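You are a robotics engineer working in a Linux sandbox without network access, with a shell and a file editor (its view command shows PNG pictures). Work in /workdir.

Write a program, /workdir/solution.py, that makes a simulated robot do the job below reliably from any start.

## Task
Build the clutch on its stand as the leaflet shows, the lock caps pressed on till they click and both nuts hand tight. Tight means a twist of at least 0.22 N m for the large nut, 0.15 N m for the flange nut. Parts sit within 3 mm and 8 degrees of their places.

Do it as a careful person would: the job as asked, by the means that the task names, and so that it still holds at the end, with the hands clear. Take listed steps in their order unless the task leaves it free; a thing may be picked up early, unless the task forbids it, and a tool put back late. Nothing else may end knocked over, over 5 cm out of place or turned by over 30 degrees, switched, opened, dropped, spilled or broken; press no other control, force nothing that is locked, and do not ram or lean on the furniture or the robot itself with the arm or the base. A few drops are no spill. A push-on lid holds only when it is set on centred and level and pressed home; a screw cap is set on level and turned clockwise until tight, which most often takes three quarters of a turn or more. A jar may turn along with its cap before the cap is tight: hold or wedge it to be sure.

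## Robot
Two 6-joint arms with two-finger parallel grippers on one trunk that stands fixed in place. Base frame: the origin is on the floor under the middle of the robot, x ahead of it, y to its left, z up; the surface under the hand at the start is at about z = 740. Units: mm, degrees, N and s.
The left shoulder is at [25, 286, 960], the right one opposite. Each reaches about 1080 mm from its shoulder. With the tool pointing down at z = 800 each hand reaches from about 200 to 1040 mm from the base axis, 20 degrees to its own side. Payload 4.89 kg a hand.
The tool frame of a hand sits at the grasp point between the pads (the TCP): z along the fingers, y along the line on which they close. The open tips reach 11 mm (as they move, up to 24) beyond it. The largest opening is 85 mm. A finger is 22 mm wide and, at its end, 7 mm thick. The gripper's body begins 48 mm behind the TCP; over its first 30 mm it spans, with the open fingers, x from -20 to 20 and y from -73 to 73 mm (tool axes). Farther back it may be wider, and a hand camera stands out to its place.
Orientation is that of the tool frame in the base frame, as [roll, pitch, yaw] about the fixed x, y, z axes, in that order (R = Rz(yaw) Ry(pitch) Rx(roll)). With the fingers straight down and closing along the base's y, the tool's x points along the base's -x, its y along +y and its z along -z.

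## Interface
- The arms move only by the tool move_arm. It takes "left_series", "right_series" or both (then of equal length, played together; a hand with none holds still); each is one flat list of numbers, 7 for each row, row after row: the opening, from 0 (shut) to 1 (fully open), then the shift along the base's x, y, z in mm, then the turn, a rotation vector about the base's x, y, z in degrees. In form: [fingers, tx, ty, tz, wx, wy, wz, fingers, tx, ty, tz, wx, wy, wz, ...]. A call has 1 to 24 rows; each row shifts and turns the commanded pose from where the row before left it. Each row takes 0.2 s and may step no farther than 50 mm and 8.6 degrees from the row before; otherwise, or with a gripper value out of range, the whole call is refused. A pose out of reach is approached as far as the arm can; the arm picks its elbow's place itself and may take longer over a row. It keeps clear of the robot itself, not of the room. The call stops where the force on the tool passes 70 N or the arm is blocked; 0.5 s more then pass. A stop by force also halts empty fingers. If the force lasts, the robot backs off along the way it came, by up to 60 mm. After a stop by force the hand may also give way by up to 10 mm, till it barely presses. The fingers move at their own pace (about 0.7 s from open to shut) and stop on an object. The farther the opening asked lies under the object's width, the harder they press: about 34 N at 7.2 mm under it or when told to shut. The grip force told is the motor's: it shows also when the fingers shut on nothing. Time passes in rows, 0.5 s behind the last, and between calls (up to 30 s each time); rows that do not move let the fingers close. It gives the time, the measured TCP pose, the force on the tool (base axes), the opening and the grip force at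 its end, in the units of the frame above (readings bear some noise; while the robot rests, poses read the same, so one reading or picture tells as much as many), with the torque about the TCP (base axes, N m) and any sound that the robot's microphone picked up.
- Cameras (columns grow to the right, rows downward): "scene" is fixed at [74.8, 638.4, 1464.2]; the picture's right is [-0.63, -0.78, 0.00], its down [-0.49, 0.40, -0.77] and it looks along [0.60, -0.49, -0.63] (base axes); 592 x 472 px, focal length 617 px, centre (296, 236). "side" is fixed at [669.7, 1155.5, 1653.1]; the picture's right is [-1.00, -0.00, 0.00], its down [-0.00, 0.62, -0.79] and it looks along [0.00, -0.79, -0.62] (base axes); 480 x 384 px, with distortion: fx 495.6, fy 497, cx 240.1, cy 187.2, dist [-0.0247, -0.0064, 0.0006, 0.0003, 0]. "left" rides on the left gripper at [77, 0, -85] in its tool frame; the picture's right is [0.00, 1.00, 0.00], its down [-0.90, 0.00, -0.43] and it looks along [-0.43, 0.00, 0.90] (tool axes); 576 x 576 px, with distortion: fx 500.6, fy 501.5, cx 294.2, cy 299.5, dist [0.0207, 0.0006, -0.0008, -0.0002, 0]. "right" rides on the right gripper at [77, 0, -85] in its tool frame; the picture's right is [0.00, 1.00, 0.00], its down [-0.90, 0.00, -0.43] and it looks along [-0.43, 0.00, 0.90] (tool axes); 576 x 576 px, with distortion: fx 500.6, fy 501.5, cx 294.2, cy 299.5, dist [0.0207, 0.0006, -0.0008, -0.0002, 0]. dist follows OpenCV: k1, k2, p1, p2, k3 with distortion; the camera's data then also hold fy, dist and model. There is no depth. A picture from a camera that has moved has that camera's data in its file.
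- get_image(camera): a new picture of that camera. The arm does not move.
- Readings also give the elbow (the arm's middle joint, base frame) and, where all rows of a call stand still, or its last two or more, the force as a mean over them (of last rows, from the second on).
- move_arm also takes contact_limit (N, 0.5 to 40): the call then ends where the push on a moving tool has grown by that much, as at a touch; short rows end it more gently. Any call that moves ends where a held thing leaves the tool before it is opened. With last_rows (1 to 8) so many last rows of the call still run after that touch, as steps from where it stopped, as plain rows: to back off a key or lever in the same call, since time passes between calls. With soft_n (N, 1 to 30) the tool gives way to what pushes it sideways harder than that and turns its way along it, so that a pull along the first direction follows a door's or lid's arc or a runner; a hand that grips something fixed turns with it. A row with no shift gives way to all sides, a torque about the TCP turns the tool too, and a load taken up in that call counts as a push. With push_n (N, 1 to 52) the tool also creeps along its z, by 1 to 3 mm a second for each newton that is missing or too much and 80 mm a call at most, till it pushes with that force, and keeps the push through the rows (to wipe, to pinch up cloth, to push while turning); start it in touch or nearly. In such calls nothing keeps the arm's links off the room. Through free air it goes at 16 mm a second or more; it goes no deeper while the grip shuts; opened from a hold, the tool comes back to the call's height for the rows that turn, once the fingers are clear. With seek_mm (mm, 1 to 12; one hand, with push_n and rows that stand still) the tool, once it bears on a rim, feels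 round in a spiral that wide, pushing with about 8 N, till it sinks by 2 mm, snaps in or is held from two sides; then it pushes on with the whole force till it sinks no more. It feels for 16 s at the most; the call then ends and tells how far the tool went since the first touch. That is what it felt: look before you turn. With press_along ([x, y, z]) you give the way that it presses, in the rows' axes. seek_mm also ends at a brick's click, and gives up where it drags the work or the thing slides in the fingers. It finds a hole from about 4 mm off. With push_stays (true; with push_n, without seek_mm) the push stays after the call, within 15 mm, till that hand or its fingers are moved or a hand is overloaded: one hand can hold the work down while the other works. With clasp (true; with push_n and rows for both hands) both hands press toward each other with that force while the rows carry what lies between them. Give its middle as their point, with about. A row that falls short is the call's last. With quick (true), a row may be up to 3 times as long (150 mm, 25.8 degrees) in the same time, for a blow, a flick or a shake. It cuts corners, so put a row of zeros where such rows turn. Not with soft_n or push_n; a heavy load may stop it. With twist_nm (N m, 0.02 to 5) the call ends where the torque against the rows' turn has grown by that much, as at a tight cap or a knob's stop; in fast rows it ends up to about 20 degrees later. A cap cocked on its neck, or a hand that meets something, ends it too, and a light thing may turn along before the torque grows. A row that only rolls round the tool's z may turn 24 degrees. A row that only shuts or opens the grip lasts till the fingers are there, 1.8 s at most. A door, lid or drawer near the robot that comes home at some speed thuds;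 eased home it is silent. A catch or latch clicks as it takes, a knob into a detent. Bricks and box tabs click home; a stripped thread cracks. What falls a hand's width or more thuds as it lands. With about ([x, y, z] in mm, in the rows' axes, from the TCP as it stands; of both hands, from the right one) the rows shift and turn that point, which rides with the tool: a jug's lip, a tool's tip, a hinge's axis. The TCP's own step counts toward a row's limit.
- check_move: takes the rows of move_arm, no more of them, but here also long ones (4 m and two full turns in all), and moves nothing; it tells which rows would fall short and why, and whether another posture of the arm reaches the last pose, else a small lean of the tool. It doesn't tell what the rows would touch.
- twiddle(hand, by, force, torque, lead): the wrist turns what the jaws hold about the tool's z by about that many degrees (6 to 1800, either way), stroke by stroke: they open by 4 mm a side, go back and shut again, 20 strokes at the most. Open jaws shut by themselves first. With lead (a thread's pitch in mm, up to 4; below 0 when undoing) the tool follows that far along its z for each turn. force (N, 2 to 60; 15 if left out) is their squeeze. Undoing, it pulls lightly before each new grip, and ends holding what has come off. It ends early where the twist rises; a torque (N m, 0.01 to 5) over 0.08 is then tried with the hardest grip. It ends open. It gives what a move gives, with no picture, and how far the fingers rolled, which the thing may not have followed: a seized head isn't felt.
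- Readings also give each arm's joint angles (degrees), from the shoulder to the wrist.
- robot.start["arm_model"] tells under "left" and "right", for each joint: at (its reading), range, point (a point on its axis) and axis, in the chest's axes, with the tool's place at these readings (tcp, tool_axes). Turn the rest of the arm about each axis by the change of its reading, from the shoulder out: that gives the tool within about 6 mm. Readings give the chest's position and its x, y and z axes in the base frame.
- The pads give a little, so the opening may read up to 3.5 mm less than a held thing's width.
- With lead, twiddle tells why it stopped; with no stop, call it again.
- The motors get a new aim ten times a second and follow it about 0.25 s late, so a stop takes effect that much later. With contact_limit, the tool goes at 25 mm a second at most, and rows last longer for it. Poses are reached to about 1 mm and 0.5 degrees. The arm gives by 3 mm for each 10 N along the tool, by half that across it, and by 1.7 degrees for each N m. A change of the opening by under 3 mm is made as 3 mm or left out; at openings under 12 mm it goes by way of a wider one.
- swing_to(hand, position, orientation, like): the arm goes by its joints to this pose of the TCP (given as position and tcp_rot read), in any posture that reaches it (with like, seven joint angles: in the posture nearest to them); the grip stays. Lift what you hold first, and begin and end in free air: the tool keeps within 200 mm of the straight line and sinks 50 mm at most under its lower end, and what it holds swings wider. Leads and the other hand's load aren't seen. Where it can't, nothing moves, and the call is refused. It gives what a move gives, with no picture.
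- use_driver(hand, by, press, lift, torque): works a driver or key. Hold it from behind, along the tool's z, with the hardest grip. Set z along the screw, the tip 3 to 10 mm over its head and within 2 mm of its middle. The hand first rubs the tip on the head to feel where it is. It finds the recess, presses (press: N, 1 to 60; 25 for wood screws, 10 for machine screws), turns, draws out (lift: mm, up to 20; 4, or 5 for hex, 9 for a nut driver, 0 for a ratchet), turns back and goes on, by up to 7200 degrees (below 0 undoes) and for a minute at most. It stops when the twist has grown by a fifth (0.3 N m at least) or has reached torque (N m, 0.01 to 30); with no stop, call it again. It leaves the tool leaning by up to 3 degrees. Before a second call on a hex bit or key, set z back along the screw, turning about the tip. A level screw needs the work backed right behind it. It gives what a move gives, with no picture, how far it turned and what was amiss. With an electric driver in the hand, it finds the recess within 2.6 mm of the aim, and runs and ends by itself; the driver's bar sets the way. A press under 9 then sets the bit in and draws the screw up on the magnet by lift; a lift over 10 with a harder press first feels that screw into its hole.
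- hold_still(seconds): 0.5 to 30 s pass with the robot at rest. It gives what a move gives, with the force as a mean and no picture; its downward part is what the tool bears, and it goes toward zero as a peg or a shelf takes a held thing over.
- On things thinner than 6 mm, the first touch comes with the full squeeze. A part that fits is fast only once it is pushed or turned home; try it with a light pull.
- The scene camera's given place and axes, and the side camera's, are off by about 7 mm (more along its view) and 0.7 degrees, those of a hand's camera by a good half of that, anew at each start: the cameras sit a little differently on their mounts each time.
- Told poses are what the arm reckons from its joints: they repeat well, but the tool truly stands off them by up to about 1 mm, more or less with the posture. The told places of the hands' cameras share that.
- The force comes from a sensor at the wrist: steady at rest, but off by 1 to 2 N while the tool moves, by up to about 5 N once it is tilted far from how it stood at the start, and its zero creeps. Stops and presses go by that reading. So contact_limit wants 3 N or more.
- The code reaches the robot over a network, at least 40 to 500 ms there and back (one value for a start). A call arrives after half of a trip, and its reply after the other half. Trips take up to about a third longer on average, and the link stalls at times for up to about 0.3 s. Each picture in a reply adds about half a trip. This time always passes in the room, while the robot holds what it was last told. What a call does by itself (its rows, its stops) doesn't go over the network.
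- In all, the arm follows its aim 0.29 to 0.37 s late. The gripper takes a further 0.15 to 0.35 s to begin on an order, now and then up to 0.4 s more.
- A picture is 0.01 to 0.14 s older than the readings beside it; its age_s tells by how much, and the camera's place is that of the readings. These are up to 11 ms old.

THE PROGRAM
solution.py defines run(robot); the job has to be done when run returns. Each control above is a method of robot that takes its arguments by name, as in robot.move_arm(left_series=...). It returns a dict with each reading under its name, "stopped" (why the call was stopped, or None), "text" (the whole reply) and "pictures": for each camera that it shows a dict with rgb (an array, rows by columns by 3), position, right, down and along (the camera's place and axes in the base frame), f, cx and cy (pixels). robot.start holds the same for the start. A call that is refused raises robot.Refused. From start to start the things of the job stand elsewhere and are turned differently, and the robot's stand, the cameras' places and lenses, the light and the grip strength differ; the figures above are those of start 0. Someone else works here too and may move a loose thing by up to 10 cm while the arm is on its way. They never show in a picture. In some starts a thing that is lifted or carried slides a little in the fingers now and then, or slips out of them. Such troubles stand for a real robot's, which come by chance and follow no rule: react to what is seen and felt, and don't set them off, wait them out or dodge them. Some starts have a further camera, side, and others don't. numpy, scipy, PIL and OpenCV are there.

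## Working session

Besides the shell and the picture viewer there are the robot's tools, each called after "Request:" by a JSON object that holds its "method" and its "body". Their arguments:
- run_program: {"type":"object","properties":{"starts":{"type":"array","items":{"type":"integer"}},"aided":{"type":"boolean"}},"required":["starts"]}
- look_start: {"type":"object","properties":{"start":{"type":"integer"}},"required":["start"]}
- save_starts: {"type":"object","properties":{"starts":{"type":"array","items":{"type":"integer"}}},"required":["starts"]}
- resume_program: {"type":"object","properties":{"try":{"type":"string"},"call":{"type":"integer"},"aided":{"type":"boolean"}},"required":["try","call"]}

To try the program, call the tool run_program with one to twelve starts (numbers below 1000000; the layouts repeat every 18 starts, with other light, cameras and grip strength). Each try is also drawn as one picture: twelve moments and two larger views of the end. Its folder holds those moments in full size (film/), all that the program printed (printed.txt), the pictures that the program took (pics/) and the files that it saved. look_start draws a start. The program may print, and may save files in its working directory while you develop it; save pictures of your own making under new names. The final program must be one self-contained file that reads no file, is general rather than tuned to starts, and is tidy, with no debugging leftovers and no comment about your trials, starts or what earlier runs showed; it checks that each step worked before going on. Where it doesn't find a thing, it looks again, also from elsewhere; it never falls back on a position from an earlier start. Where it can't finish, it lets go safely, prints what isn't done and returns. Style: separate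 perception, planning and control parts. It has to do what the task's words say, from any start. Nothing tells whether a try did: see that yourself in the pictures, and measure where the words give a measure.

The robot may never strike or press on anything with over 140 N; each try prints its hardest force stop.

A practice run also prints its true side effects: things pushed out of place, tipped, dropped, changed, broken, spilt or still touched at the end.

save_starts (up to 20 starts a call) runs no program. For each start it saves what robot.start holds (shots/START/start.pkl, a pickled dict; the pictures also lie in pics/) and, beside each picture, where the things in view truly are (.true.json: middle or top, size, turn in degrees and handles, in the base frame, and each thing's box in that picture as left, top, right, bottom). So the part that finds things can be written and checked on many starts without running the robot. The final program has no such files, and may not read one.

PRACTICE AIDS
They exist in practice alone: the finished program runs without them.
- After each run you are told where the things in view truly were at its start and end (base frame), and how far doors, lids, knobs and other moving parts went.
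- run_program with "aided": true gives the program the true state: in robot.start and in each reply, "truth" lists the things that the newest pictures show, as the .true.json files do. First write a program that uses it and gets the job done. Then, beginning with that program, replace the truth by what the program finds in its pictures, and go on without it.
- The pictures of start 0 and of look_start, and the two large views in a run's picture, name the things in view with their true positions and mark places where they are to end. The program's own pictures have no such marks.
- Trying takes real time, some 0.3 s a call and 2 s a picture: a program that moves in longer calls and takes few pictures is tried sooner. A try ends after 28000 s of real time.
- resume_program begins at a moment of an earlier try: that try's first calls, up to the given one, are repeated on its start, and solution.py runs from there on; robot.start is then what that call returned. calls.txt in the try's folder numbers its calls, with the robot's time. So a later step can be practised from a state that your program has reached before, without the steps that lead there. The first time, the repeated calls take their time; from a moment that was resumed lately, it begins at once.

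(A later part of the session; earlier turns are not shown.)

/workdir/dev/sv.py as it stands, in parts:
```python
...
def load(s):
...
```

```bash
cd /workdir && cat src/30_vision.py
```

```text
# ======================================================================================
# Perception: pictures, and the fit of a shape's edges to them
# ======================================================================================

class View:
    """A picture with its camera's lens and pose; `mount` corrects the pose that was told."""

    def __init__(self, picture, told, mount, fingers=()):
        self.rgb = np.asarray(picture["rgb"], np.uint8)
        self.focal = np.array([picture["f"], picture.get("fy", picture["f"])], float)
        self.middle = np.array([picture["cx"], picture["cy"]], float)
        self.distortion = np.array(picture.get("dist", np.zeros(5)), float)
        self.told, self.pose, self.fingers = told, told @ mount, list(fingers)

    def project(self, points):
        local = self.pose.local(points)
        x, y = (np.clip(local[..., k] / np.maximum(local[..., 2], 1.0), -2, 2) for k in (0, 1))
        k1, k2, p1, p2, _ = self.distortion
        r2 = x * x + y * y
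        gain = 1 + k1 * r2 + k2 * r2 * r2 + 2 * p1 * y + 2 * p2 * x
        return np.stack([x * gain + p2 * r2, y * gain + p1 * r2], -1) * self.focal + self.middle

    def rays(self, pixels):
        ideal = (np.asarray(pixels, float) - self.middle) / self.focal
        xy = cv2.undistortPoints(ideal.reshape(-1, 1, 2), np.eye(3), self.distortion).reshape(ideal.shape)
        return unit(np.concatenate([xy, np.ones_like(xy[..., :1])], -1) @ self.pose.R.T)

    def on_level(self, pixels, z):
        rays = self.rays(pixels)
        return self.pose.p + rays * (z - self.pose.p[2]) / np.minimum(rays[..., 2:], -0.05)

    def scale(self, point):
        """Pixels for each mm at a point."""
        return self.focal[0] / max(self.pose.local(point)[2], 1.0)

    def shows(self, points, others=(), border=4):
        """Which of the points lie in the picture, hidden neither by the fingers nor by the others."""
        pixels = self.project(points)
        shown = np.all((pixels > border) & (pixels < np.array(self.rgb.shape[1::-1]) - 1 - border), -1)
        for body in [*self.fingers, *others]:
            shown &= ~body.shape.hides(body.pose.local(points), body.pose.local(self.pose.p))
        return shown

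    @cached_property
    def slopes(self):
        smooth = cv2.GaussianBlur(self.rgb.astype(np.float32), (0, 0), 0.7)
        return cv2.Scharr(smooth, -1, 1, 0) / 32, cv2.Scharr(smooth, -1, 0, 1) / 32

    @cached_property
    def grain(self):
        """The slope that an edge must have to stand out."""
        gx, gy = self.slopes
        return 1.5 + 1.5 * float(np.median(np.sqrt(dot(gx, gx) + dot(gy, gy))[::4, ::4]))

    @cached_property
    def directions(self):
        """For each pixel the doubled angle of its slope, as a complex number that is 1 long on an edge."""
        gx, gy = self.slopes
        xx, yy, xy = dot(gx, gx), dot(gy, gy), dot(gx, gy)
        return ((xx - yy + 2j * xy) / (xx + yy + self.grain ** 2)).astype(np.complex64)


def sample(image, pixels, mode=cv2.INTER_LINEAR):
    pixels = pixels.astype(np.float32)
    return cv2.remap(image, pixels[..., 0], pixels[..., 1], mode, borderMode=cv2.BORDER_REPLICATE)


class Outline:
    """The edges of a body that should show in a view."""

    def __init__(self, view, body, others=()):
        points, tangents, weights = body.shape.edges(body.pose.local(view.pose.p))
        shown = view.shows(body.pose @ points, others)
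        self.view, self.whole = view, weights.sum()
        self.points, self.tangents, self.weights = points[shown], tangents[shown], weights[shown]

    def drawn(self, pose):
        """Pixels of the edge points, and the normals of the edges there."""
        pixels = self.view.project(pose @ self.points)
        ahead = self.view.project(pose @ (self.points + 0.1 * self.tangents)) - pixels
        return pixels, unit(ahead[:, ::-1] * (1, -1))

    def match(self, pose, reach):
        """For each edge point the offset in pixels to the likeliest edge in the picture, and its clarity."""
        pixels, normals = self.drawn(pose)
        steps = np.arange(-np.ceil(reach) - 0.5, np.ceil(reach) + 0.6, 0.5)
        line = pixels[:, None] + normals[:, None] * steps[:, None]
        gx, gy = (sample(slope, line, cv2.INTER_CUBIC) for slope in self.view.slopes)
        nx, ny = normals[:, 0, None, None], normals[:, 1, None, None]
        across, along = length(gx * nx + gy * ny), length(gx * ny - gy * nx)
        clarity = (across ** 2 / (across ** 2 + 3 * along ** 2 + self.view.grain ** 2))[:, 1:-1]
        before, here, after = across[:, :-2], across[:, 1:-1], across[:, 2:]
        clarity = clarity * ((here >= before) & (here > after))
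        best = np.argmax(clarity * here ** 0.3 * np.exp(-0.7 * (steps[1:-1] / reach) ** 2), 1)
        before, here, after, clarity = (a[np.arange(len(best)), best] for a in (before, here, after, clarity))
        offsets = steps[1 + best] + np.clip(0.25 * (after - before) / np.maximum(2 * here - before - after, 1e-6),
                                            -0.25, 0.25)
        return pixels + normals * offsets[:, None], offsets, clarity

    def planes(self, pose, reach):
        """Normals of the planes through the camera and the matched edges, in pixels for each mm, with weights."""
        found, _, clarity = self.match(pose, reach)
        normals = unit(np.cross(self.tangents @ pose.R.T, self.view.rays(found)))
        gains = self.view.focal[0] / length(pose @ self.points - self.view.pose.p)
        return normals * gains[:, None], self.weights * clarity ** 2

    def support(self, pose):
        """The weight of the edges that the picture bears out."""
        _, offsets, clarity = self.match(pose, 2.0)
        slack = 0.6 + 0.2 * self.view.scale(pose @ self.points[0])
        return self.weights @ (clarity * np.exp(-0.5 * (offsets / slack) ** 2))


def outlines_of(body, views, others=()):
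    outlines = [Outline(view, body, others) for view in views]
    return [o for o in outlines if len(o.points) >= 8 and o.weights.sum() > 0.12 * o.whole]


def score_of(body, views, others=()):
    """From 0 to 1: how much of what should show of the body does show."""
    outlines = outlines_of(body, views, others)
    return sum(o.support(body.pose) for o in outlines) / (3.0 + sum(o.weights.sum() for o in outlines))


@dataclass
class Belief:
    """A pose with its spread along and about three axes, from which a fit may depart at a cost."""
    pose: Pose
    shift: tuple = (30, 30, 30)
    twist: tuple = (30, 30, 30)
    axes: np.ndarray = field(default_factory=lambda: np.eye(3))

    def rows(self, pose, centre):
        gain = np.kron(np.eye(2), self.axes.T) / np.array([*self.shift, *self.twist], float)[:, None]
        return gain, gain @ np.r_[pose @ centre - self.pose @ centre, turn_vector(pose.R @ self.pose.R.T)]


def fit(body, views, others=(), belief=None, reaches=(6, 4, 2.5, 1.5)):
    """Moves the body till its edges lie on those in the views."""
    pose, centre = body.pose, body.shape.centre
    belief = belief or Belief(pose)
    for reach in reaches:
        outlines = outlines_of(body.at(pose), views, others)
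        if not outlines:
            return Body(body.kind, pose, 0.0)
        normals, weights = (np.concatenate(a) for a in zip(*(o.planes(pose, reach) for o in outlines)))
        points = np.vstack([o.points for o in outlines])
        eyes = np.vstack([np.tile(o.view.pose.p, (len(o.points), 1)) for o in outlines])
        for softness in (0.8, 0.5, 0.35, 0.35):
            placed, pivot = pose @ points, pose @ centre
            misses = dot(normals, placed - eyes)
            slopes = np.hstack([normals, np.radians(np.cross(placed - pivot, normals))])
            weighted = slopes.T * (0.5 * weights / (1 + (misses / (softness * reach)) ** 2))
            gain, departure = belief.rows(pose, centre)
            step = -np.linalg.solve(weighted @ slopes + gain.T @ gain, weighted @ misses + gain.T @ departure)
            pose = pose.turned(step[3:], pivot).moved(step[:3])
    return Body(body.kind, pose, score_of(body.at(pose), views, others))


def slide(body, view, span, others=()):
    """Shifts the body on its level, by up to span, to where its edges agree best with one view."""
    outline = Outline(view, body, others)
    if len(outline.points) < 8:
        return Body(body.kind, body.pose, 0.0)
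    pixels, normals = outline.drawn(body.pose)
    thin = slice(None, None, 1 + len(pixels) // 250)
    pixels, normals, weights = np.round(pixels[thin]).astype(int), normals[thin], outline.weights[thin]
    reach = int(np.ceil(span * view.scale(body.centre)))
    field_ = np.pad(view.directions, reach)
    total = np.zeros((2 * reach + 1,) * 2, np.complex64)
    for (u, v), factor in zip(pixels, (weights * (normals[:, 0] - 1j * normals[:, 1]) ** 2).astype(np.complex64)):
        total += factor * field_[v:v + 2 * reach + 1, u:u + 2 * reach + 1]
    v, u = np.unravel_index(np.argmax(total.real), total.shape)
    goal = view.on_level(view.project(body.centre) + (u - reach, v - reach), body.centre[2])
    return Body(body.kind, body.pose.moved(goal - body.centre), total.real[v, u] / (3.0 + weights.sum()))


def calibrate(views, stand):
    """Finds the correction of a hand camera's pose, and the stand's place, from views of the stand."""
    matches = []
    for view in views:
        near = slide(stand, view, 14)
        alone = fit(near, [view], belief=Belief(near.pose, (8, 8, 8), (1, 1, 1)), reaches=(12, 8, 5, 3, 2, 1.5))
        if alone.score > 0.3:
            outline = Outline(view, alone)
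            normals, weights = outline.planes(alone.pose, 1.5)
            matches.append((view.told, outline.points, normals @ view.pose.R * np.sqrt(weights)[:, None]))
    if len(matches) < 4:
        return None

    def misses(x):
        mount = Pose(x[:3], turn(x[3:6]))
        rows = [dot(normals, (told @ mount).local(points + x[6:])) for told, points, normals in matches]
        return np.concatenate(rows + [x[:3] / 8, x[3:6]])

    x = np.r_[np.zeros(6), stand.pose.p]
    x = least_squares(misses, x).x
    x = least_squares(misses, x, loss="soft_l1", f_scale=0.5).x
    return Pose(x[:3], turn(x[3:6])), Body("stand", Pose(x[6:]))


def told_pose(picture):
    axes = np.stack([picture["right"], picture["down"], picture["along"]], 1)
    return Pose(picture["position"], Rotation.from_matrix(axes).as_matrix())
```

```bash
cd /workdir && cat src/40_reach.py src/50_control.py dev/ph.py dev/x2.py dev/build.py dev/last.sh
```

```text
# ======================================================================================
# Planning: what an arm can reach
# ======================================================================================

DOWN = np.diag([-1.0, 1.0, -1.0])


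def hand_turn(yaw, lean=(0, 0, 0)):
    """The orientation of a tool that points down, with its camera looking toward yaw, and then leans."""
    return turn(lean) @ turn(Z * yaw) @ DOWN


def yaw_and_lean(tool):
    lean = swing(-Z, tool.axis)
    return bearing(turn(-lean) @ -tool.R[:, 0]), lean


@dataclass
class Posture:
    heading: float      # of the plane in which the arm bends
    roll: float         # of the last joint
    bend: float         # of the joint before it
    span: float         # from the shoulder to the wrist
    joints: np.ndarray  # elbow, wrist, and the two corners from there to the hand


class Reach:
    """The kinematics of one arm in closed form."""

    def __init__(self, model, chest):
        points, tcp = chest @ model["point"], chest @ model["tcp"]
        axes = np.array(model["axis"]) @ chest.R.T
        in_plane = points - np.outer((points - points[0]) @ axes[1], axes[1])
        self.shoulder = points[0]
        self.offset = (points[6] - points[0]) @ axes[1]
        self.upper, self.fore = length(in_plane[3] - in_plane[0]), length(in_plane[4] - in_plane[3])
        self.hand = abs((points[5] - tcp) @ axes[6])
        self.wrist = abs((points[6] - points[5]) @ axes[5])

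    def posture(self, tool):
        corner = tool.p - self.hand * tool.axis
        out = flat(corner - self.shoulder)
        heading = bearing(out) - np.degrees(np.arcsin(np.clip(self.offset / length(out), -1, 1)))
        across = polar(1, heading + 90)
        link = unit(np.cross(tool.axis, across))
        wrist = corner - self.wrist * link - self.offset * across
        span = length(wrist - self.shoulder)
        rise = np.arccos(np.clip((self.upper ** 2 + span ** 2 - self.fore ** 2) / (2 * self.upper * span), -1, 1))
        elbow = self.shoulder + turn(-across * np.degrees(rise)) @ unit(wrist - self.shoulder) * self.upper
        roll = np.degrees(np.arctan2(-link @ tool.R[:, 1], -link @ tool.R[:, 0]))
        bend = np.degrees(np.arccos(np.clip(across @ tool.axis, -1, 1)))
        return Posture(heading, roll, bend, span, np.array([elbow, wrist, corner - self.wrist * link, corner]))

    def allows(self, tool):
        posture = self.posture(tool)
        return (160 < posture.span < self.upper + self.fore - 8 and abs(posture.roll) < 168
                and 20 < posture.bend < 160)

    def unwound(self, tool):
        """Yaw and lean of the tool, with the yaw counted the way the last joint can turn to it."""
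        yaw, lean = yaw_and_lean(tool)
        posture = self.posture(tool)
        near = posture.heading + posture.roll
        return near + wrap(yaw - near), lean
# ======================================================================================
# Control
# ======================================================================================

FULL_OPENING = 85.0
ROW_SECONDS, ROWS_IN_A_CALL = 0.2, 24


class Arm:
    """One arm with its hand and camera. `aim` is the commanded pose of the tool, `tool` the measured one."""

    def __init__(self, robot, side):
        start = robot.start
        self.robot, self.side = robot, side
        self.reach = Reach(start["arm_model"][side], Pose(start["chest position"], np.array(start["chest axes"]).T))
        self.bias = np.zeros(3)     # of the position readings against the camera's told place
        self.mount = Pose()         # from the camera's told pose to its true one
        self._take(start)
        self.aim, self.opening = self.tool, FULL_OPENING
        self.rig = self.tool.inverse() @ told_pose(start["pictures"][side])

    def _take(self, reply):
        self.reply = reply
        position, angles, force, torque, width = (reply[f"{self.side}_{name}"] for name in
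                                                  ("position", "tcp_rot", "wrist_force", "torque", "grip_width"))
        self.tool = Pose(position - self.bias, Rotation.from_euler("xyz", angles, degrees=True).as_matrix())
        self.force, self.torque, self.width = np.array(force, float), np.array(torque, float), float(width)

    @property
    def camera(self):
        """The camera's pose in the tool frame."""
        return self.rig @ self.mount

    def look(self):
        picture = self.robot.get_image(camera=self.side)["pictures"][self.side]
        told = told_pose(picture)
        return View(picture, told, self.mount, finger_bodies(told @ self.rig.inverse(), self.width))

    def learn_rig(self, tools, views):
        """Brings the readings and the camera's told poses to agree, from pairs of them at several yaws."""
        rows = np.vstack([np.hstack([tool.R, np.eye(3)]) for tool in tools] + [0.2 * np.eye(6)[3:]])
        gaps = np.concatenate([view.told.p - tool.p for tool, view in zip(tools, views)] + [np.zeros(3)])
        solved = np.linalg.lstsq(rows, gaps, rcond=None)[0]
        turns = Rotation.from_matrix([tool.R.T @ view.told.R for tool, view in zip(tools, views)])
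        self.rig = Pose(solved[:3], turns.mean().as_matrix())
        self.bias = self.bias - solved[3:]
        self.aim, self.tool = self.aim.moved(solved[3:]), self.tool.moved(solved[3:])

    def _steps(self, start, goal, speed):
        """Poses a row apart from start to goal."""
        (yaw, lean), (end_yaw, end_lean) = self.reach.unwound(start), self.reach.unwound(goal)
        way = goal.p - start.p
        count = int(max(length(way) / (speed * ROW_SECONDS), (abs(end_yaw - yaw) + length(end_lean - lean)) / 8.3)) + 1
        return [Pose(start.p + share * way, hand_turn(yaw + share * (end_yaw - yaw), lean + share * (end_lean - lean)))
                for share in np.arange(1, count + 1) / count]

    def move(self, *goals, speed=240, opening=None, rest=0, **options):
        """Goes through the goals and stays for `rest` rows. Tells whether the arm got there unhindered."""
        if opening is not None:
            self.opening = float(np.clip(opening, 0, FULL_OPENING))
        rows = []
        for goal in goals:
            for step in self._steps(self.aim, goal, speed):
                shift, spin = np.round(step.p - self.aim.p, 1), np.round(turn_vector(step.R @ self.aim.R.T), 2)
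                self.aim = Pose(self.aim.p + shift, turn(spin) @ self.aim.R)
                rows.append([*shift, *spin])
        rows += [[0] * 6] * rest
        for first in range(0, len(rows), ROWS_IN_A_CALL):
            series = [float(x) for row in rows[first:first + ROWS_IN_A_CALL] for x in (self.opening / FULL_OPENING, *row)]
            self._take(self.robot.move_arm(**{f"{self.side}_series": series}, **options))
            if self.reply["stopped"]:
                break
        unhindered = not self.reply["stopped"] and length(self.tool.p - self.aim.p) < 3 + 0.4 * length(self.force)
        if not unhindered or "push_n" in options or "soft_n" in options:
            self.aim = self.tool
        return unhindered

    def shift(self, way, **options):
        return self.move(self.aim.moved(way), **options)

    def grip(self, opening):
        self.move(opening=opening, rest=2)
import pickle,os,time
np.set_printoptions(precision=2,suppress=True,linewidth=200)
exec(open('/workdir/dev/draw.py').read())
T0=time.time();NPIC=[0]
def log(*a):
    with open('log.txt','a') as f: print('%4.0f'%(time.time()-T0),*a,file=f)
def keep(name,view,bodies,others=()):
    NPIC[0]+=1;cv2.imwrite('o%03d_%s.png'%(NPIC[0],name.replace(' ','_')),np.hstack([view.rgb[:,:,::-1],overlay(view,bodies,576,others)]))
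    pickle.dump(dict(rgb=view.rgb,pose=(view.pose.p,view.pose.R),fingers=[(f.pose.p,f.pose.R) for f in view.fingers],bodies=[(b.kind,b.pose.p,b.pose.R) for b in bodies],others=[(b.kind,b.pose.p,b.pose.R) for b in others]),open('o%03d_%s.pkl'%(NPIC[0],name.replace(' ','_')),'wb'))
def st(a):
    r=a.reply;extra={k:v for k,v in r.items() if not k.startswith(('left','right','chest','stopped in')) and k not in('text','clock','truth','pictures','stopped')}
    return 'z %.1f F %s T %s w %.1f %s %s'%(a.tool.p[2],a.force,a.torque,a.width,(r['stopped'] or '')[:90],extra or '')
def look_pose(a,point,yaw,d,lean=(0,0,0)):
    R=hand_turn(yaw,lean);return Pose(point-R@(a.camera@(Z*d)),R)
class Ph:
    def __init__(s,robot,state=None):
        if state: robot.start['pictures']=pickle.load(open('/workdir/shots/0/start.pkl','rb'))['pictures']
        s.robot=robot;s.arms={k:Arm(robot,k) for k in('left','right')};s.stand={};s.built=[];s.yaw=0
        if state:
            S=pickle.load(open(state,'rb'))
            for k,a in s.arms.items():
                bias,m,r,stp=S[k];a.bias=bias;a.mount=Pose(*m);a.rig=Pose(*r);a._take(robot.start);a.aim=a.tool;a.opening=S[k+'o'];s.stand[k]=stp
            s.built=[Body(k,Pose(p,R)) for k,p,R in S['built']];s.yaw=S['yaw']
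    def save(s,name):
        S={k:(a.bias,(a.mount.p,a.mount.R),(a.rig.p,a.rig.R),s.stand[k]) for k,a in s.arms.items()};S.update({k+'o':a.opening for k,a in s.arms.items()})
        S['built']=[(b.kind,b.pose.p,b.pose.R) for b in s.built];S['yaw']=s.yaw;pickle.dump(S,open(name+'.pkl','wb'));log('SAVED',name,max(a.reply['clock'] for a in s.arms.values()))
    def frame(s,a): return upright(s.stand[a.side],s.yaw)
    def assembly(s,a): return [Body('stand',s.frame(a))]+[b.at(s.frame(a)@b.pose) for b in s.built]
    def travel(s,a,g,**k):
        up=lambda p:p.moved(Z*max(0,905-p.p[2]))
        if length(flat(g.p-a.aim.p))<40 and min(g.p[2],a.aim.p[2])>825: return a.move(g,rest=1,**k)
        return a.move(up(a.aim),up(g),g,rest=1,**k)
    def park(s,a): s.travel(a,Pose((560,330 if a.side=='left' else -330,1000),hand_turn(0)))
    def calib(s,a):
        p=np.array([687,-1,790.]);vs=[];ts=[]
        for yaw,lean,d,off in((0,(0,20,0),200,(0,40,0)),(0,(0,-20,0),210,(0,-40,0)),(110,(0,0,0),200,(0,0,0)),(40,(0,0,0),280,(60,0,0)),(-40,(0,0,0),280,(-50,0,0)),(-110,(0,0,0),200,(0,0,0))):
            a.move(look_pose(a,p+off,yaw,d,lean),rest=2);vs.append(a.look());ts.append(a.tool)
        a.learn_rig(ts,vs);a.mount,b=calibrate(vs,Body('stand',Pose((687,-1,740))));s.stand[a.side]=b.pose.p
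        log('calib',a.side,a.bias,a.rig.p,a.mount.p,turn_vector(a.mount.R),b.pose.p);s.park(a)
    def measure(s,a,kind,c,yaws,view_yaws=(60,-20),R=np.eye(3)):
        c=np.array(c,float);vs=[]
        for y in view_yaws:
            s.travel(a,look_pose(a,c,y,185),opening=85);vs.append(a.look())
        cs=[slide(Body(kind,upright(c,y)@Pose(R=R)@Pose(-SHAPES[kind].centre)),vs[-1],25) for y in yaws];cs.sort(key=lambda b:-b.score)
        b=max((fit(b,vs,reaches=(16,12,8,6,4,2.5,1.5,1.5)) for b in cs[:4]),key=lambda b:b.score);log('measured',say(b));keep('see_'+kind,vs[-1],[b])
        if b.score<.45:
            cs=[slide(Body(kind,upright(c,y)@Pose(R=R)@Pose(-SHAPES[kind].centre)),vs[-1],90) for y in yaws];cs.sort(key=lambda b:-b.score)
            b=max((fit(b,vs,reaches=(16,12,8,6,4,2.5,1.5,1.5)) for b in cs[:4]),key=lambda b:b.score);log('again',say(b));keep('see_'+kind,vs[-1],[b])
            assert b.score>.45
        return b
    def pick(s,a,b,at,yaw,width,gap=10,lean=(0,0,0),squeeze=99):
        "at: tip point in part frame"
        g=b.pose@Pose(at,hand_turn(yaw,lean))@Pose(-Z*tip_reach(width))
        s.travel(a,g.moved(-g.axis*50),opening=width+gap);a.move(g.moved(-g.axis*16),speed=100);a.move(g,contact_limit=8);log('at grasp',a.tool.p-g.p,st(a))
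        before=a.tool;a.grip(max(0,width-squeeze));log('gripped',st(a));v=a.look();tool=v.told@a.rig.inverse()
        c=fit(b,[v],belief=Belief(b.pose,(2,2,.2),(2,2,5)));log('in grip',say(c),'moved',(c.centre-b.centre)@tool.R);keep('grip_'+b.kind,v,[c])
        s.held=Body(b.kind,tool.inverse()@c.pose);a.shift(Z*30,speed=80);log('lifted',st(a))
    def inhand(s,a,others=()):
        v=a.look();tool=v.told@a.rig.inverse();b=s.held.at(tool@s.held.pose);big=b.shape.radius>20
        c=fit(b,[v],belief=Belief(b.pose,(2,2,2 if big else .2),(5,5,5),tool.R),reaches=(10,6,4,2.5,1.5) if big else (4,2.5,1.5));keep('hand_'+b.kind,v,[c])
        log('in hand',say(c),'moved',(c.centre-b.centre)@tool.R,turn_vector(c.pose.R@b.pose.R.T)@tool.R)
        A=s.assembly(a);f=fit(A[0],[v],A[1:]+[c],Belief(A[0].pose,(3,3,.05),(.01,.01,.01)));log('   stand off',f.pose.p-A[0].pose.p,round(f.score,2))
        s.held=Body(b.kind,tool.inverse()@c.pose)
    def tool_for(s,a,seat,yaw=None):
        t=seat@s.held.pose.inverse()
        if yaw is not None: t=t.turned(Z*(yaw-yaw_and_lean(t)[0]),seat.p)
        return t
    def lower(s,a,seat,hover,stop,yaw=None,limit=6,fast=None):
        seat=s.frame(a)@seat
        s.travel(a,s.tool_for(a,seat,yaw).moved(Z*hover));s.inhand(a);t=s.tool_for(a,seat,yaw);a.move(t.moved(Z*(hover-2)),*([t.moved(Z*fast)] if fast else []),rest=1,speed=60);log('hover err',(a.tool@s.held.pose).p-seat.p,st(a))
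        a.move(t.moved(Z*stop),contact_limit=limit,speed=15);e=(a.tool@s.held.pose).p-seat.p;log('lowered',e,st(a));return e
    def release(s,a,gap=5):
        a.grip(a.width+gap);log('released',st(a));a.shift(Z*60,speed=100)
    def check(s,a,kind,seat,yaws=None,add=True):
        b=Body(kind,s.frame(a)@seat);vs=[];y0=yaw_and_lean(a.aim)[0];A=s.assembly(a)
        for y in yaws or (y0,y0-70*np.sign(a.reach.posture(a.aim).roll)):
            p=look_pose(a,b.centre,y,180);p.p[2]=max(p.p[2],880);s.travel(a,p,opening=85);vs.append(a.look())
        c=max((fit(b.at(b.pose.moved(Z*h)),vs,A) for h in(0,4,8)),key=lambda b:b.score);keep('chk_'+kind,vs[0],[c],A);keep('chk_'+kind,vs[1],[c],A)
        log('CHECK',say(c),'off',c.centre-b.centre,turn_vector(c.pose.R@b.pose.R.T))
        if add: s.built.append(Body(kind,seat))
        return c
    def roll(s,a,by,**k):
        n=int(np.ceil(abs(by)/k.pop('step',15)));a._take(s.robot.move_arm(**{a.side+'_series':[a.opening/85,0,0,0,*map(float,-a.aim.axis*by/n)]*n},**k))
        a.aim=a.tool if k else a.aim.turned(-a.aim.axis*by,a.aim.p)
    def refind(s,a):
        vs=[];A=s.assembly(a)
        for y in (50,-50):
            s.travel(a,look_pose(a,A[0].centre,y,200),opening=85);vs.append(a.look())
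        f=fit(A[0],vs,A[1:],Belief(A[0].pose,(9,9,.3),(.01,.01,.01)),reaches=(12,8,6,4,2.5,1.5));d=f.pose.p-A[0].pose.p
        p=max((fit(A[1].at(A[1].pose.moved(d).turned(Z*y,f.pose.p)),vs,[f]) for y in range(-60,60,5)),key=lambda b:b.score)
        log('refind',a.side,d,say(p),'plate at',p.pose.p-f.pose.p);s.stand[a.side]=f.pose.p;s.yaw=p.pose.yaw
        s.built[0].pose=s.frame(a).inverse()@upright(p.pose.p,p.pose.yaw)
def run(robot):
    s=Ph(robot,'/workdir/runs/015_start0/nut.pkl');L,R=s.arms['left'],s.arms['right']
    g=Pose(s.stand['left']+Z*(42+tip_reach(39)),hand_turn(64.7));L.move(g.moved(Z*50),opening=48);L.move(g,speed=60)
    for k in range(3):
        L._take(robot.twiddle(hand='left',by=1200,force=25,torque=.4,lead=1.5));log('twiddle',st(L),L.reply['text'][:300],'...',L.reply['text'][-400:],L.tool.p,yaw_and_lean(L.tool))
        if L.tool.p[2]<s.stand['left'][2]+61.5 or L.reply['stopped']: break
    L.aim=L.tool;L.opening=48;L.shift(Z*70);s.built.pop();s.check(L,'large nut',upright(Z*37.6,yaw_and_lean(L.tool)[0]));s.park(L);s.refind(R);s.save('nut')
    P=s.built[0].pose
    for third,c,off in((0,(717,-233,755),0),(120,(711,-435,746),0),(240,(581,-130,746),3)):
        b=s.measure(R,'damper',c,[0]);b=b.at(Pose(b.centre-6*Z))
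        s.pick(R,b,(0,off,4),-90,12,squeeze=4.5)
        seat=P@Pose(polar(43.1,third,3));s.lower(R,seat,24,-2,yaw=wrap(third-30,180)+30,limit=8);s.release(R);s.check(R,'damper',seat)
    s.save('dampers')
    for third,c,y in((0,(610,-263,762),-126),(120,(801,-409,762),53),(240,(865,-162,760),56)):
        b=s.measure(R,'shoe',c,range(0,360,10))
        seat=P@upright(Z*3,82.5+third)
        yaw=max((-90,90),key=lambda y:-max(abs(R.reach.posture(p@Pose((39,0,33),hand_turn(y))).roll) for p in(b.pose,s.frame(R)@seat)))
        s.pick(R,b,(39.3,0,9),yaw,31.4)
        s.lower(R,seat,36,8.5);s.release(R,3.5);s.check(R,'shoe',seat)
    s.save('shoes')
    b=s.measure(R,'spring',(580,-351,753),[173,83,38,128]);seat=P@upright(polar(25.4,142.5,24.1),142.5+90)
    s.pick(R,b,(0,0,-3.7),-90,46,squeeze=4)
    s.lower(R,seat,18,-1);s.release(R);s.check(R,'spring',seat);s.save('spring1')
    b=s.measure(R,'spring',(869,-277,747),[29]);seat=P@upright(polar(25.4,262.5,24.1),262.5+90)
    s.pick(R,b,(2,0,-3.5),0,9.4)
    s.lower(R,seat.turned(seat.R[:,0]*9,seat.p),18,0);s.release(R,3.5);s.check(R,'spring',seat);s.save('spring2')
import glob,sys,os
def text(upto='99'):
    return '\n\n'.join(open(f).read().rstrip('\n')+'\n' for f in sorted(glob.glob('/workdir/src/*.py')) if os.path.basename(f)[:2]<=upto)
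if __name__=='__main__':
    t=text()
    for f in sys.argv[1:]: t+='\n\n'+open(f).read()
    open('/workdir/solution.py','w').write(t); compile(t,'solution.py','exec'); print(len(t.splitlines()),'lines')
cd /workdir; d=$(ls -d runs/* | tail -1); echo $d; tail -1 $d/calls.txt; grep -v "^left\|^right\|^chest" $d/log.txt | sed 's/ T \[[^]]*\]//; s/stopped in row.*; the c/STOP/; s/  */ /g'; python3 dev/mont.py view/a.png 4 0.42 $(ls $d/o*hand*.png $(ls $d/o*chk*.png | sed -n '1~2p')); date
```

```bash
cd /workdir && cat dev/lib.py dev/draw.py dev/sv.py dev/c0.py dev/mont.py dev/truth.py && ls start0 start0/pics data view | head -100 && bash dev/last.sh | cut -c1-200 | tail -60
```

```text
import sys,pickle,time,glob,os
sys.path.insert(0,'/workdir/dev')
import build
_t=build.text(); open('/tmp/lib_all.py','w').write(_t); exec(compile(_t,'/tmp/lib_all.py','exec'))
from mont import mont
from truth import things
np.set_printoptions(precision=2,suppress=True,linewidth=200)
exec(open('/workdir/dev/draw.py').read())
def old_view(e,mount=Pose()):
    p=e['pic'];r=e['read'];s=e['side']
    C=Rotation.from_matrix(np.stack([p['right'],p['down'],p['along']],1)).as_matrix()
    tool=Pose(r[s+'_position'],Rotation.from_euler('xyz',r[s+'_tcp_rot'],degrees=True).as_matrix())
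    v=View(p,Pose(p['position'],C),mount,finger_bodies(tool,r[s+'_grip_width']));v.tool=tool;v.e=e
    return v
KIND={'clutch stand':'stand','drive plate':'plate','clutch drum':'drum','retaining ring':'ring','brass spacer':'spacer','thick washer':'washer','clutch shoe':'shoe','rubber damper':'damper','clutch spring':'spring','large nut':'large nut','flange nut':'flange nut'}
_P0=pickle.load(open('/workdir/shots/0/start.pkl','rb'))['pictures']['left']
def kept(f):
    d=pickle.load(open(f,'rb'));v=View({**_P0,'rgb':d['rgb']},Pose(*d['pose']),Pose(),[Body('finger',Pose(*x)) for x in d['fingers']])
    B=lambda L:[Body(k,Pose(p,R)) for k,p,R in L]
    return v,B(d['bodies']),B(d['others'])
def overlay(view,bodies,size=420,others=(),margin=1.25,dots=True,half=None):
    b=bodies[0]; c=view.project(b.centre); h=half or max(12,b.shape.radius*view.scale(b.centre)*margin); k=size/(2*h)
    M=np.array([[k,0,size/2-k*c[0]],[0,k,size/2-k*c[1]]])
    im=cv2.warpAffine(view.rgb[:,:,::-1],M,(size,size),flags=cv2.INTER_CUBIC)
    if dots:
      for b in bodies:
        o=Outline(view,b,[x for x in others if x is not b])
        if len(o.points)==0: continue
        px,_=o.drawn(b.pose);_,off,cl=o.match(b.pose,2.0)
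        for q,d,c_ in zip(px@M[:,:2].T+M[:,2],off,cl):
            cv2.circle(im,(int(q[0]*8),int(q[1]*8)),8,(0,255,0) if abs(d)<1 and c_>.4 else (255,0,255),-1,cv2.LINE_AA,3)
    return im
def whole(view,bodies):
    im=view.rgb[:,:,::-1].copy()
    for b in bodies:
        o=Outline(view,b)
        if len(o.points)==0: continue
        for q in o.drawn(b.pose)[0]: im[int(round(q[1])),int(round(q[0]))]=(255,0,255)
        c=view.project(b.centre);cv2.putText(im,'%s %.2f'%(b.kind,b.score),(int(c[0])+8,int(c[1])-8),0,.4,(255,255,255))
    return im
def say(b): return '%s c(%.2f %.2f %.2f) yaw %.1f tilt %.1f s %.2f'%(b.kind,*b.centre,b.pose.yaw,b.pose.tilt,b.score)
def edge_report(b,views,reach=2.5,others=()):
    rows=[]
    for v in views:
        o=Outline(v,b,others);n,w=o.planes(b.pose,reach);m=dot(n,b.pose@o.points-v.pose.p);nl=n@b.pose.R
        out=np.cross(o.tangents,Z);vert=abs(o.tangents[:,2])>.9;out[vert]=unit(flat(o.points[vert]))
        rows.append(np.c_[np.round(dot(o.points,out),1),np.where(vert,-1,np.round(o.points[:,2],1)),dot(nl,out),nl[:,2],m,w/o.weights])
    A=np.vstack(rows)
    for k in np.unique(A[:,:2],axis=0):
        a=A[(A[:,:2]==k).all(1)]
        if len(a)<25: continue
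        x=least_squares(lambda x:np.r_[(a[:,2:4]@x+a[:,4])*np.sqrt(a[:,5]),x*.1],[0,0],loss='cauchy',f_scale=.5)
        print('   r %.1f z %.1f -> r %.2f z %.2f  n %d clar %.2f med %.2f'%(*k,*(k+x.x),len(a),a[:,5].mean(),np.median(abs(a[:,2:4]@x.x+a[:,4]))))
from lib import *
def load(s):
    L=pickle.load(open(f'/workdir/data/survey{s}.pkl','rb'));f=f'/workdir/data/mount{s}.pkl'
    if not os.path.exists(f):
        c=[t for t in things(s) if t['name']=='clutch stand'][0]['centre'];M={}
        for side in('left','right'):
            m,b=calibrate([old_view(e) for e in L if e['side']==side and e['name']=='stand'],Body('stand',Pose((c[0],c[1],740))));M[side]=(m.p,m.R,b.pose.p)
        pickle.dump(M,open(f,'wb'))
    M=pickle.load(open(f,'rb'))
    return {side:([old_view(e,Pose(*M[side][:2])) for e in L if e['side']==side],M[side][2]) for side in M}
def rect(views,x0,x1,y0,y1,z,k=1.6):
    x,y=np.meshgrid(np.arange(x1,x0,-1/k),np.arange(y1,y0,-1/k),indexing='ij');P=np.stack([x,y,0*x+z],-1);best=np.full(x.shape,1e9);im=np.zeros((*x.shape,3),np.uint8)
    for v in views:
        u=v.project(P);d=length(u-(294,230));d[(u.min(-1)<0)|(u.max(-1)>575)|((u[...,1]>365)&(abs(u[...,0]-294)>130))]=2e9
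        m=d<best;im[m]=sample(v.rgb,u)[m];best[m]=d[m]
    im=im[:,:,::-1].copy()
    for g in range(int(x0//50+1)*50,int(x1),50): cv2.putText(im,'-%d'%g,(0,int((x1-g)*k)+4),0,.4,(0,255,255))
    for g in range(int(y0//50+1)*50,int(y1),50): cv2.putText(im,'|%d'%g,(int((y1-g)*k),10),0,.4,(0,255,255))
    return im
from lib import *
L=pickle.load(open('/workdir/data/close0.pkl','rb'))
MT={s:Pose(x[:3],turn(x[3:])) for s,x in pickle.load(open('/workdir/dev/mount0.pkl','rb')).items()}
def views(n,side=None): return [old_view(e,MT[e['side']]) for e in L if e['name']==n and side in (None,e['side'])]
import sys, cv2, numpy as np
def mont(files, out, cols=3, scale=1.0, labels=None):
    ims=[cv2.imread(f) if isinstance(f,str) else f for f in files]
    ims=[cv2.resize(i,None,fx=scale,fy=scale,interpolation=cv2.INTER_AREA if scale<1 else cv2.INTER_CUBIC) for i in ims]
    h=max(i.shape[0] for i in ims); w=max(i.shape[1] for i in ims)
    rows=(len(ims)+cols-1)//cols
    M=np.zeros((rows*h,cols*w,3),np.uint8)
    for k,i in enumerate(ims):
        r,c=divmod(k,cols); M[r*h:r*h+i.shape[0],c*w:c*w+i.shape[1]]=i
        lab=labels[k] if labels else (files[k][-28:] if isinstance(files[k],str) else str(k))
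        cv2.putText(M,lab,(c*w+3,r*h+12),0,0.4,(0,0,0),3);cv2.putText(M,lab,(c*w+3,r*h+12),0,0.4,(0,255,255),1)
    cv2.imwrite(out,M)
if __name__=='__main__':
    mont(sys.argv[4:],sys.argv[1],int(sys.argv[2]),float(sys.argv[3]))
import json,glob,numpy as np
def things(s):
    out=[]
    for f in sorted(glob.glob(f'/workdir/shots/{s}/pics/*.true.json')):
        for t in json.load(open(f))['things']:
            if not any(o['name']==t['name'] and np.allclose(o['centre'],t['centre'],atol=2) for o in out): out.append(t)
    return out
data:
close0.pkl
fit0.pkl
mount0.pkl
mount1.pkl
mount10.pkl
mount11.pkl
mount12.pkl
mount13.pkl
mount14.pkl
mount15.pkl
mount16.pkl
mount17.pkl
mount2.pkl
mount3.pkl
mount4.pkl
mount5.pkl
mount6.pkl
mount7.pkl
mount8.pkl
mount9.pkl
survey0.pkl
survey1.pkl
survey10.pkl
survey11.pkl
survey12.pkl
survey13.pkl
survey14.pkl
survey15.pkl
survey16.pkl
survey17.pkl
survey2.pkl
survey3.pkl
survey4.pkl
survey5.pkl
survey6.pkl
survey7.pkl
survey8.pkl
survey9.pkl

start0:
pics

start0/pics:
000_left.json
000_left.png
000_right.json
000_right.png
000_scene.json
000_scene.png
000_side.json
000_side.png

view:
a.png
b.png
c.png
 266 SAVED dampers 393.3
 275 measured shoe c(610.07 -263.22 762.49) yaw -126.3 tilt 0.2 s 0.79
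 281 at grasp [0.23 0.48 0.43] z 782.5 F [-0.4 -0.1 0.4] w 41.3 
 284 gripped z 782.6 F [-0.5 -0.8 0.6] w 31.6 
 285 in grip shoe c(609.68 -263.10 762.49) yaw -126.4 tilt 0.5 s 0.77 moved [-0.39 0.13 0. ]
 287 lifted z 811.5 F [-0.6 -0.2 -2.1] w 31.6 
 296 in hand shoe c(690.56 34.02 826.59) yaw 83.8 tilt 0.5 s 0.80 moved [ 0.71 -0.04 -0.82] [ 0.35 0.36 -0.11]
 296 stand off [-0.12 -0.05 0. ] 0.69
 297 hover err [-0.17 0.54 33.5 ] z 843.0 F [-0.1 -0.4 -1.5] w 31.6 
 301 lowered [-0.43 0.39 18.77] z 828.2 F [-0.6 -0.7 -0.6] w 31.6 stopped in row 8 (right hand): the force on the tool changed by as much as was asked; the 
 304 released z 828.4 F [-0.3 0. 0.3] w 34.7 
 311 CHECK shoe c(691.34 34.00 792.80) yaw 82.3 tilt 5.6 s 0.28 off [0.01 0.41 2.87] [ 4.26 -3.69 -1.11]
 320 measured shoe c(800.81 -409.89 762.83) yaw 52.7 tilt 0.3 s 0.84
 324 at grasp [ 0.26 0.26 -0.87] z 781.5 F [-0.5 -0.4 0.5] w 41.3 
 326 gripped z 781.8 F [-0.7 -0.4 0.9] w 31.6 
 328 in grip shoe c(801.02 -409.66 762.90) yaw 51.6 tilt 0.2 s 0.80 moved [-0.02 0.31 -0.07]
 330 lifted z 811.4 F [-0.4 -0.3 -2.3] w 31.6 
 338 in hand shoe c(655.69 -17.00 825.71) yaw -156.9 tilt 0.3 s 0.75 moved [ 0.06 -0.02 -0.15] [-0.06 0.05 -0.03]
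 338 stand off [-0.01 -0.43 0. ] 0.7
 339 hover err [ 0.56 -0.54 33.41] z 842.0 F [-0.1 -0.7 -1.5] w 31.6 
 343 lowered [ 0.46 -0.54 8.31] z 816.9 F [-0.1 0. -1.5] w 31.6 
 344 released z 817.1 F [-0.4 -0.2 0.5] w 34.7 
 352 CHECK shoe c(654.88 -16.95 791.01) yaw -157.1 tilt 0.7 s 0.82 off [-0.62 -0.55 1.09] [-0.55 0.47 -0.53]
 361 measured shoe c(865.96 -163.00 760.59) yaw 55.6 tilt 12.9 s 0.77
 367 at grasp [-0.04 -0.45 0.03] z 779.1 F [-0.3 -0.4 0. ] w 41.3 
 368 gripped z 779.3 F [-0.7 -0.9 0.9] w 31.6 
 370 in grip shoe c(864.96 -163.08 760.55) yaw 55.0 tilt 13.1 s 0.81 moved [-0.75 0.61 0.26]
 372 lifted z 808.4 F [-0.3 -0.2 -2.1] w 31.6 
 375 in hand shoe c(864.12 -163.90 873.65) yaw 54.9 tilt 12.7 s 0.80 moved [ 0.24 0.01 -0.26] [0.14 0.07 0.07]
 375 stand off [0. 0. 0.] 0.0
 380 hover err [-0.34 0.22 34.2 ] z 843.7 F [ 0.2 -0.4 -1.8] w 31.6 
 384 lowered [ 0.16 0.02 12.2 ] z 821.7 F [-0.5 -0.3 -1.3] w 31.6 stopped in row 9 (right hand): the force on the tool changed by as much as was asked; the 
 386 released z 821.8 F [-0.5 -0.2 0.5] w 34.7 
 394 CHECK shoe c(716.86 -22.91 790.46) yaw -37.1 tilt 0.2 s 0.82 off [ 0.15 -0.47 0.54] [ 0.16 -0.03 -0.56]
 394 SAVED shoes 501.7
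 402 measured spring c(580.10 -351.13 753.45) yaw 172.4 tilt 6.3 s 0.61
 408 at grasp [ 0.07 0.1 -0.22] z 771.3 F [-0.7 -0.4 0.8] w 56.2 
 410 gripped z 771.3 F [-0.7 0. 1. ] w 46.0 
 411 in grip spring c(579.68 -351.22 753.46) yaw 171.9 tilt 6.0 s 0.49 moved [0.15 0.4 0.01]
 413 lifted z 800.7 F [-0.5 -0.5 0.2] w 46.0 
 421 in hand spring c(665.60 14.39 817.54) yaw -125.2 tilt 5.1 s 0.61 moved [-0.73 0.53 -1.06] [ 3.08 -4.15 -1.5 ]
 421 stand off [-0.23 -0.46 0. ] 0.71
 425 hover err [-0.59 1.35 17.37] z 832.5 F [-3.2 0.4 4. ] w 46.0 
 428 lowered [-0.65 0.96 16.57] z 831.7 F [-2. 0.8 2. ] w 46.0 stopped in row 3 (right hand): the force on the tool changed by as much as was asked; the 
 430 released z 831.5 F [-0.5 -0.7 0.7] w 51.1 
 438 CHECK spring c(668.06 12.93 797.48) yaw -126.4 tilt 14.6 s 0.60 off [ 0.61 -0.45 -0.44] [ -8.9 -11.57 0.12]
 438 SAVED spring1 535.2
 446 measured spring c(869.28 -277.23 746.85) yaw 28.5 tilt 11.0 s 0.80
 451 at grasp [ 0.56 -0.26 2.16] z 769.3 F [0.1 1.2 4.2] w 19.5 
 453 gripped z 769.4 F [1.2 0.6 4.7] w 8.6 
 454 in grip spring c(869.25 -277.06 746.86) yaw 28.3 tilt 10.7 s 0.71 moved [-0.05 0.16 -0.01]
 456 lifted z 797.4 F [-0.4 -0.2 0.3] w 8.6 
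 460 in hand spring c(684.64 -27.26 815.96) yaw -6.5 tilt 12.9 s 0.73 moved [ 0.23 -0.08 0.29] [-3.53 0.77 -0.17]
 460 stand off [ 0.23 -0.17 0.01] 0.7
 461 hover err [ 0.55 -0.7 15.63] z 836.9 F [0.4 0.3 0.6] w 8.6 
 463 lowered [ 0.65 -0.6 1.93] z 823.2 F [-0.9 -0.5 4.6] w 8.6 
 467 released z 823.3 F [-0.1 1.4 0.9] w 12.1 
 476 CHECK spring c(685.31 -27.45 798.89) yaw -6.7 tilt 5.3 s 0.60 off [ 0.37 -0.47 0.96] [ 4.91 -2.01 -0.19]
 476 SAVED spring2 568.7
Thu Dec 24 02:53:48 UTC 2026
```

View /workdir/start0/pics/000_scene.png

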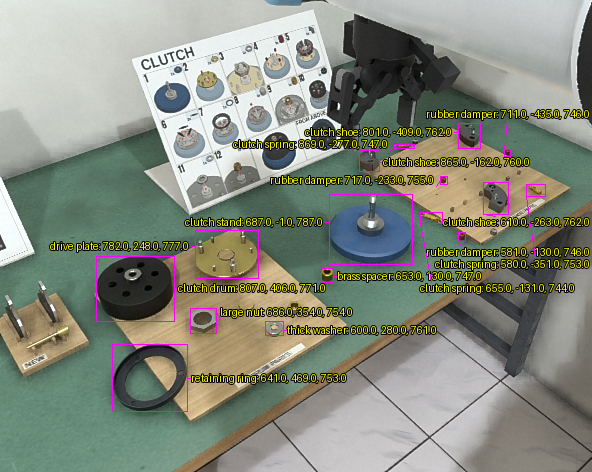

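```bash
cd /workdir && grep -v "^left\|^right\|^chest" runs/017_start0/log.txt | sed 's/ T \[[^]]*\]//; s/stopped in row.*; the c/STOP/; s/  */ /g' | cut -c1-170 | head -48; python3 - <<'E'
import pickle
S=pickle.load(open('/workdir/runs/017_start0/spring2.pkl','rb'))
for k in('left','right'): print(k,S[k][0],S[k][1][0],S[k][2][0],S[k][3])
print(S['yaw'],[(b[0],b[1].round(1)) for b in S['built']])
E
```

```text
 77 twiddle z 804.2 F [-0.2 -0.1 0.8] w 85.0 {'fingers rolled': 960.0, 'strokes': 6} clock: 234.0
fingers rolled: 960.0
strokes: 6 [687.93 -0.77 804.24] (np.float64(-175.39842916977932), array([-0.27, 0.88, 0. ]))
 122 twiddle z 811.9 F [-1. -0.4 2.9] w 85.4 the force on the tool changed by as much as was asked; the commanded pose is now the measu {'fingers rolled': 180.0, 'strokes
rig ... 5, 0.01]
stopped: the force on the tool changed by as much as was asked; the commanded pose is now the measured one
fingers rolled: 180.0
strokes: 2 [689.53 -2.47 811.94] (np.float64(4.70558523507946), array([-0.86, 0.73, 0. ]))
 131 CHECK large nut c(688.30 -1.51 782.25) yaw 4.7 tilt 0.6 s 0.89 off [-0.08 -0.22 -0.34] [-0.38 -0.52 0.03]
 144 refind right [ 0. 0.02 -0.15] plate c(687.81 -1.74 787.92) yaw 0.9 tilt 0.2 s 0.72 plate at [ 0.31 -0.14 34.01]
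 144 SAVED nut 286.8
 154 measured damper c(717.08 -233.21 754.55) yaw -0.9 tilt 0.5 s 0.76
 159 at grasp [ 0.14 0.32 -0.29] z 776.8 F [ 0. -0.2 0.1] w 21.8 
 161 gripped z 776.9 F [-0.2 -0.3 0.3] w 11.3 
 162 in grip damper c(717.19 -234.14 754.55) yaw 0.0 tilt 0.6 s 0.64 moved [-0.93 0.09 -0.01]
 164 lifted z 806.7 F [-0.2 -0.1 -0.5] w 11.3 
 171 in hand damper c(730.80 -0.55 806.49) yaw 89.8 tilt 0.5 s 0.67 moved [-0.01 0. 0. ] [ 0.53 -0.36 -0. ]
 171 stand off [0.01 0.27 0. ] 0.68
 173 hover err [-0.08 0.43 21.79] z 826.9 F [ 0.1 -0.4 0.5] w 11.3 
 176 lowered [0.62 0.13 8.89] z 814.0 F [ 0.1 0.1 -0.5] w 11.3 stopped in row 7 (right hand): the force on the tool changed by as much as was asked; the 
 178 released z 814.2 F [0. 0. 0.1] w 16.4 
 186 CHECK damper c(730.50 -0.99 783.27) yaw -2.4 tilt 0.2 s 0.76 off [-0.45 0.05 0.45] [ 0.21 -0.1 -3.3 ]
 195 measured damper c(711.95 -435.73 745.40) yaw 4.1 tilt 0.6 s 0.74
 200 at grasp [-0.12 0.03 0.56] z 768.5 F [-0.2 -0.1 0.3] w 21.4 
 202 gripped z 768.6 F [-0.2 -0.2 0.3] w 11.3 
 204 in grip damper c(712.05 -436.67 745.42) yaw -0.0 tilt 0.1 s 0.66 moved [-0.94 0.08 -0.02]
 206 lifted z 798.0 F [-0.2 -0.3 0.1] w 11.3 
 213 in hand damper c(664.91 34.81 806.82) yaw 29.6 tilt 1.2 s 0.65 moved [0.02 0.01 0. ] [0.43 0.85 0. ]
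 213 stand off [ 0.01 -0.23 0. ] 0.71
 215 hover err [-0.22 -0.4 22.15] z 828.2 F [ 0. -0.1 0.4] w 11.3 
 218 lowered [-0.43 -0.37 9.75] z 815.8 F [ 0.1 -0.6 1.3] w 11.3 stopped in row 7 (right hand): the force on the tool changed by as much as was asked; the 
 221 released z 815.8 F [ 0. -0.3 0.2] w 16.8 
 229 CHECK damper c(664.47 36.00 790.65) yaw -2.3 tilt 18.2 s 0.77 off [-1.23 0.78 7.83] [-12.77 -12.91 -3.19]
 237 measured damper c(580.76 -130.16 745.65) yaw 2.3 tilt 0.2 s 0.69
 241 at grasp [-0.13 0.26 0.4 ] z 768.6 F [-0.1 -0.3 0.3] w 22.6 
 243 gripped z 768.6 F [ 0. -0.3 0.1] w 11.7 
 244 in grip damper c(580.93 -130.94 745.66) yaw -0.0 tilt 0.2 s 0.49 moved [-0.78 0.16 -0.01]
 246 lifted z 797.9 F [0. 0. 0.] w 11.7 
 254 in hand damper c(666.54 -39.79 806.78) yaw 150.0 tilt 0.3 s 0.63 moved [ 0.11 -0.12 0.01] [ 0.17 0.33 -0.03]
 254 stand off [ 0.16 -0.37 0. ] 0.72
 255 hover err [-0.36 -0.01 22.05] z 827.6 F [-0.3 0.2 0.4] w 11.7 
 257 lowered [-0.42 0.27 -0.95] z 804.6 F [-0.1 -0.7 3.3] w 11.7 
 259 released z 803.2 F [ 0.1 -0.3 0.3] w 16.4 
 266 CHECK damper c(666.27 -39.61 782.66) yaw 3.8 tilt 0.4 s 0.75 off [-0.65 -0.19 -0.16] [ 0.38 -0.11 2.85]
 266 SAVED dampers 393.3
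 275 measured shoe c(610.07 -263.22 762.49) yaw -126.3 tilt 0.2 s 0.79
 281 at grasp [0.23 0.48 0.43] z 782.5 F [-0.4 -0.1 0.4] w 41.3 
 284 gripped z 782.6 F [-0.5 -0.8 0.6] w 31.6 
left [-0.72546555 -0.03125964  0.06330104] [ 2.64594618  0.69032154 -3.78953078] [ 7.68481724e+01  5.41636515e-02 -8.44165420e+01] [688.3802717   -1.28929904 739.99233426]
right [-0.22766686  0.19644963  0.64207919] [-1.65312834 -0.18509877 -6.43574109] [ 76.82777605  -0.19838268 -85.11677898] [687.53301669  -1.60813522 739.81898734]
0.9429649669096449 [('plate', array([ 0.3, -0.1, 34. ])), ('large nut', array([ 0. ,  0. , 37.6])), ('damper', array([43.4, -0.1, 37. ])), ('damper', array([-21.2,  37.2,  37. ])), ('damper', array([-21.2, -37.5,  37. ])), ('shoe', array([ 0.3, -0.1, 37. ])), ('shoe', array([ 0.3, -0.1, 37. ])), ('shoe', array([ 0.3, -0.1, 37. ])), ('spring', array([-19.8,  15.3,  58.1])), ('spring', array([ -3. , -25.3,  58.1]))]
```

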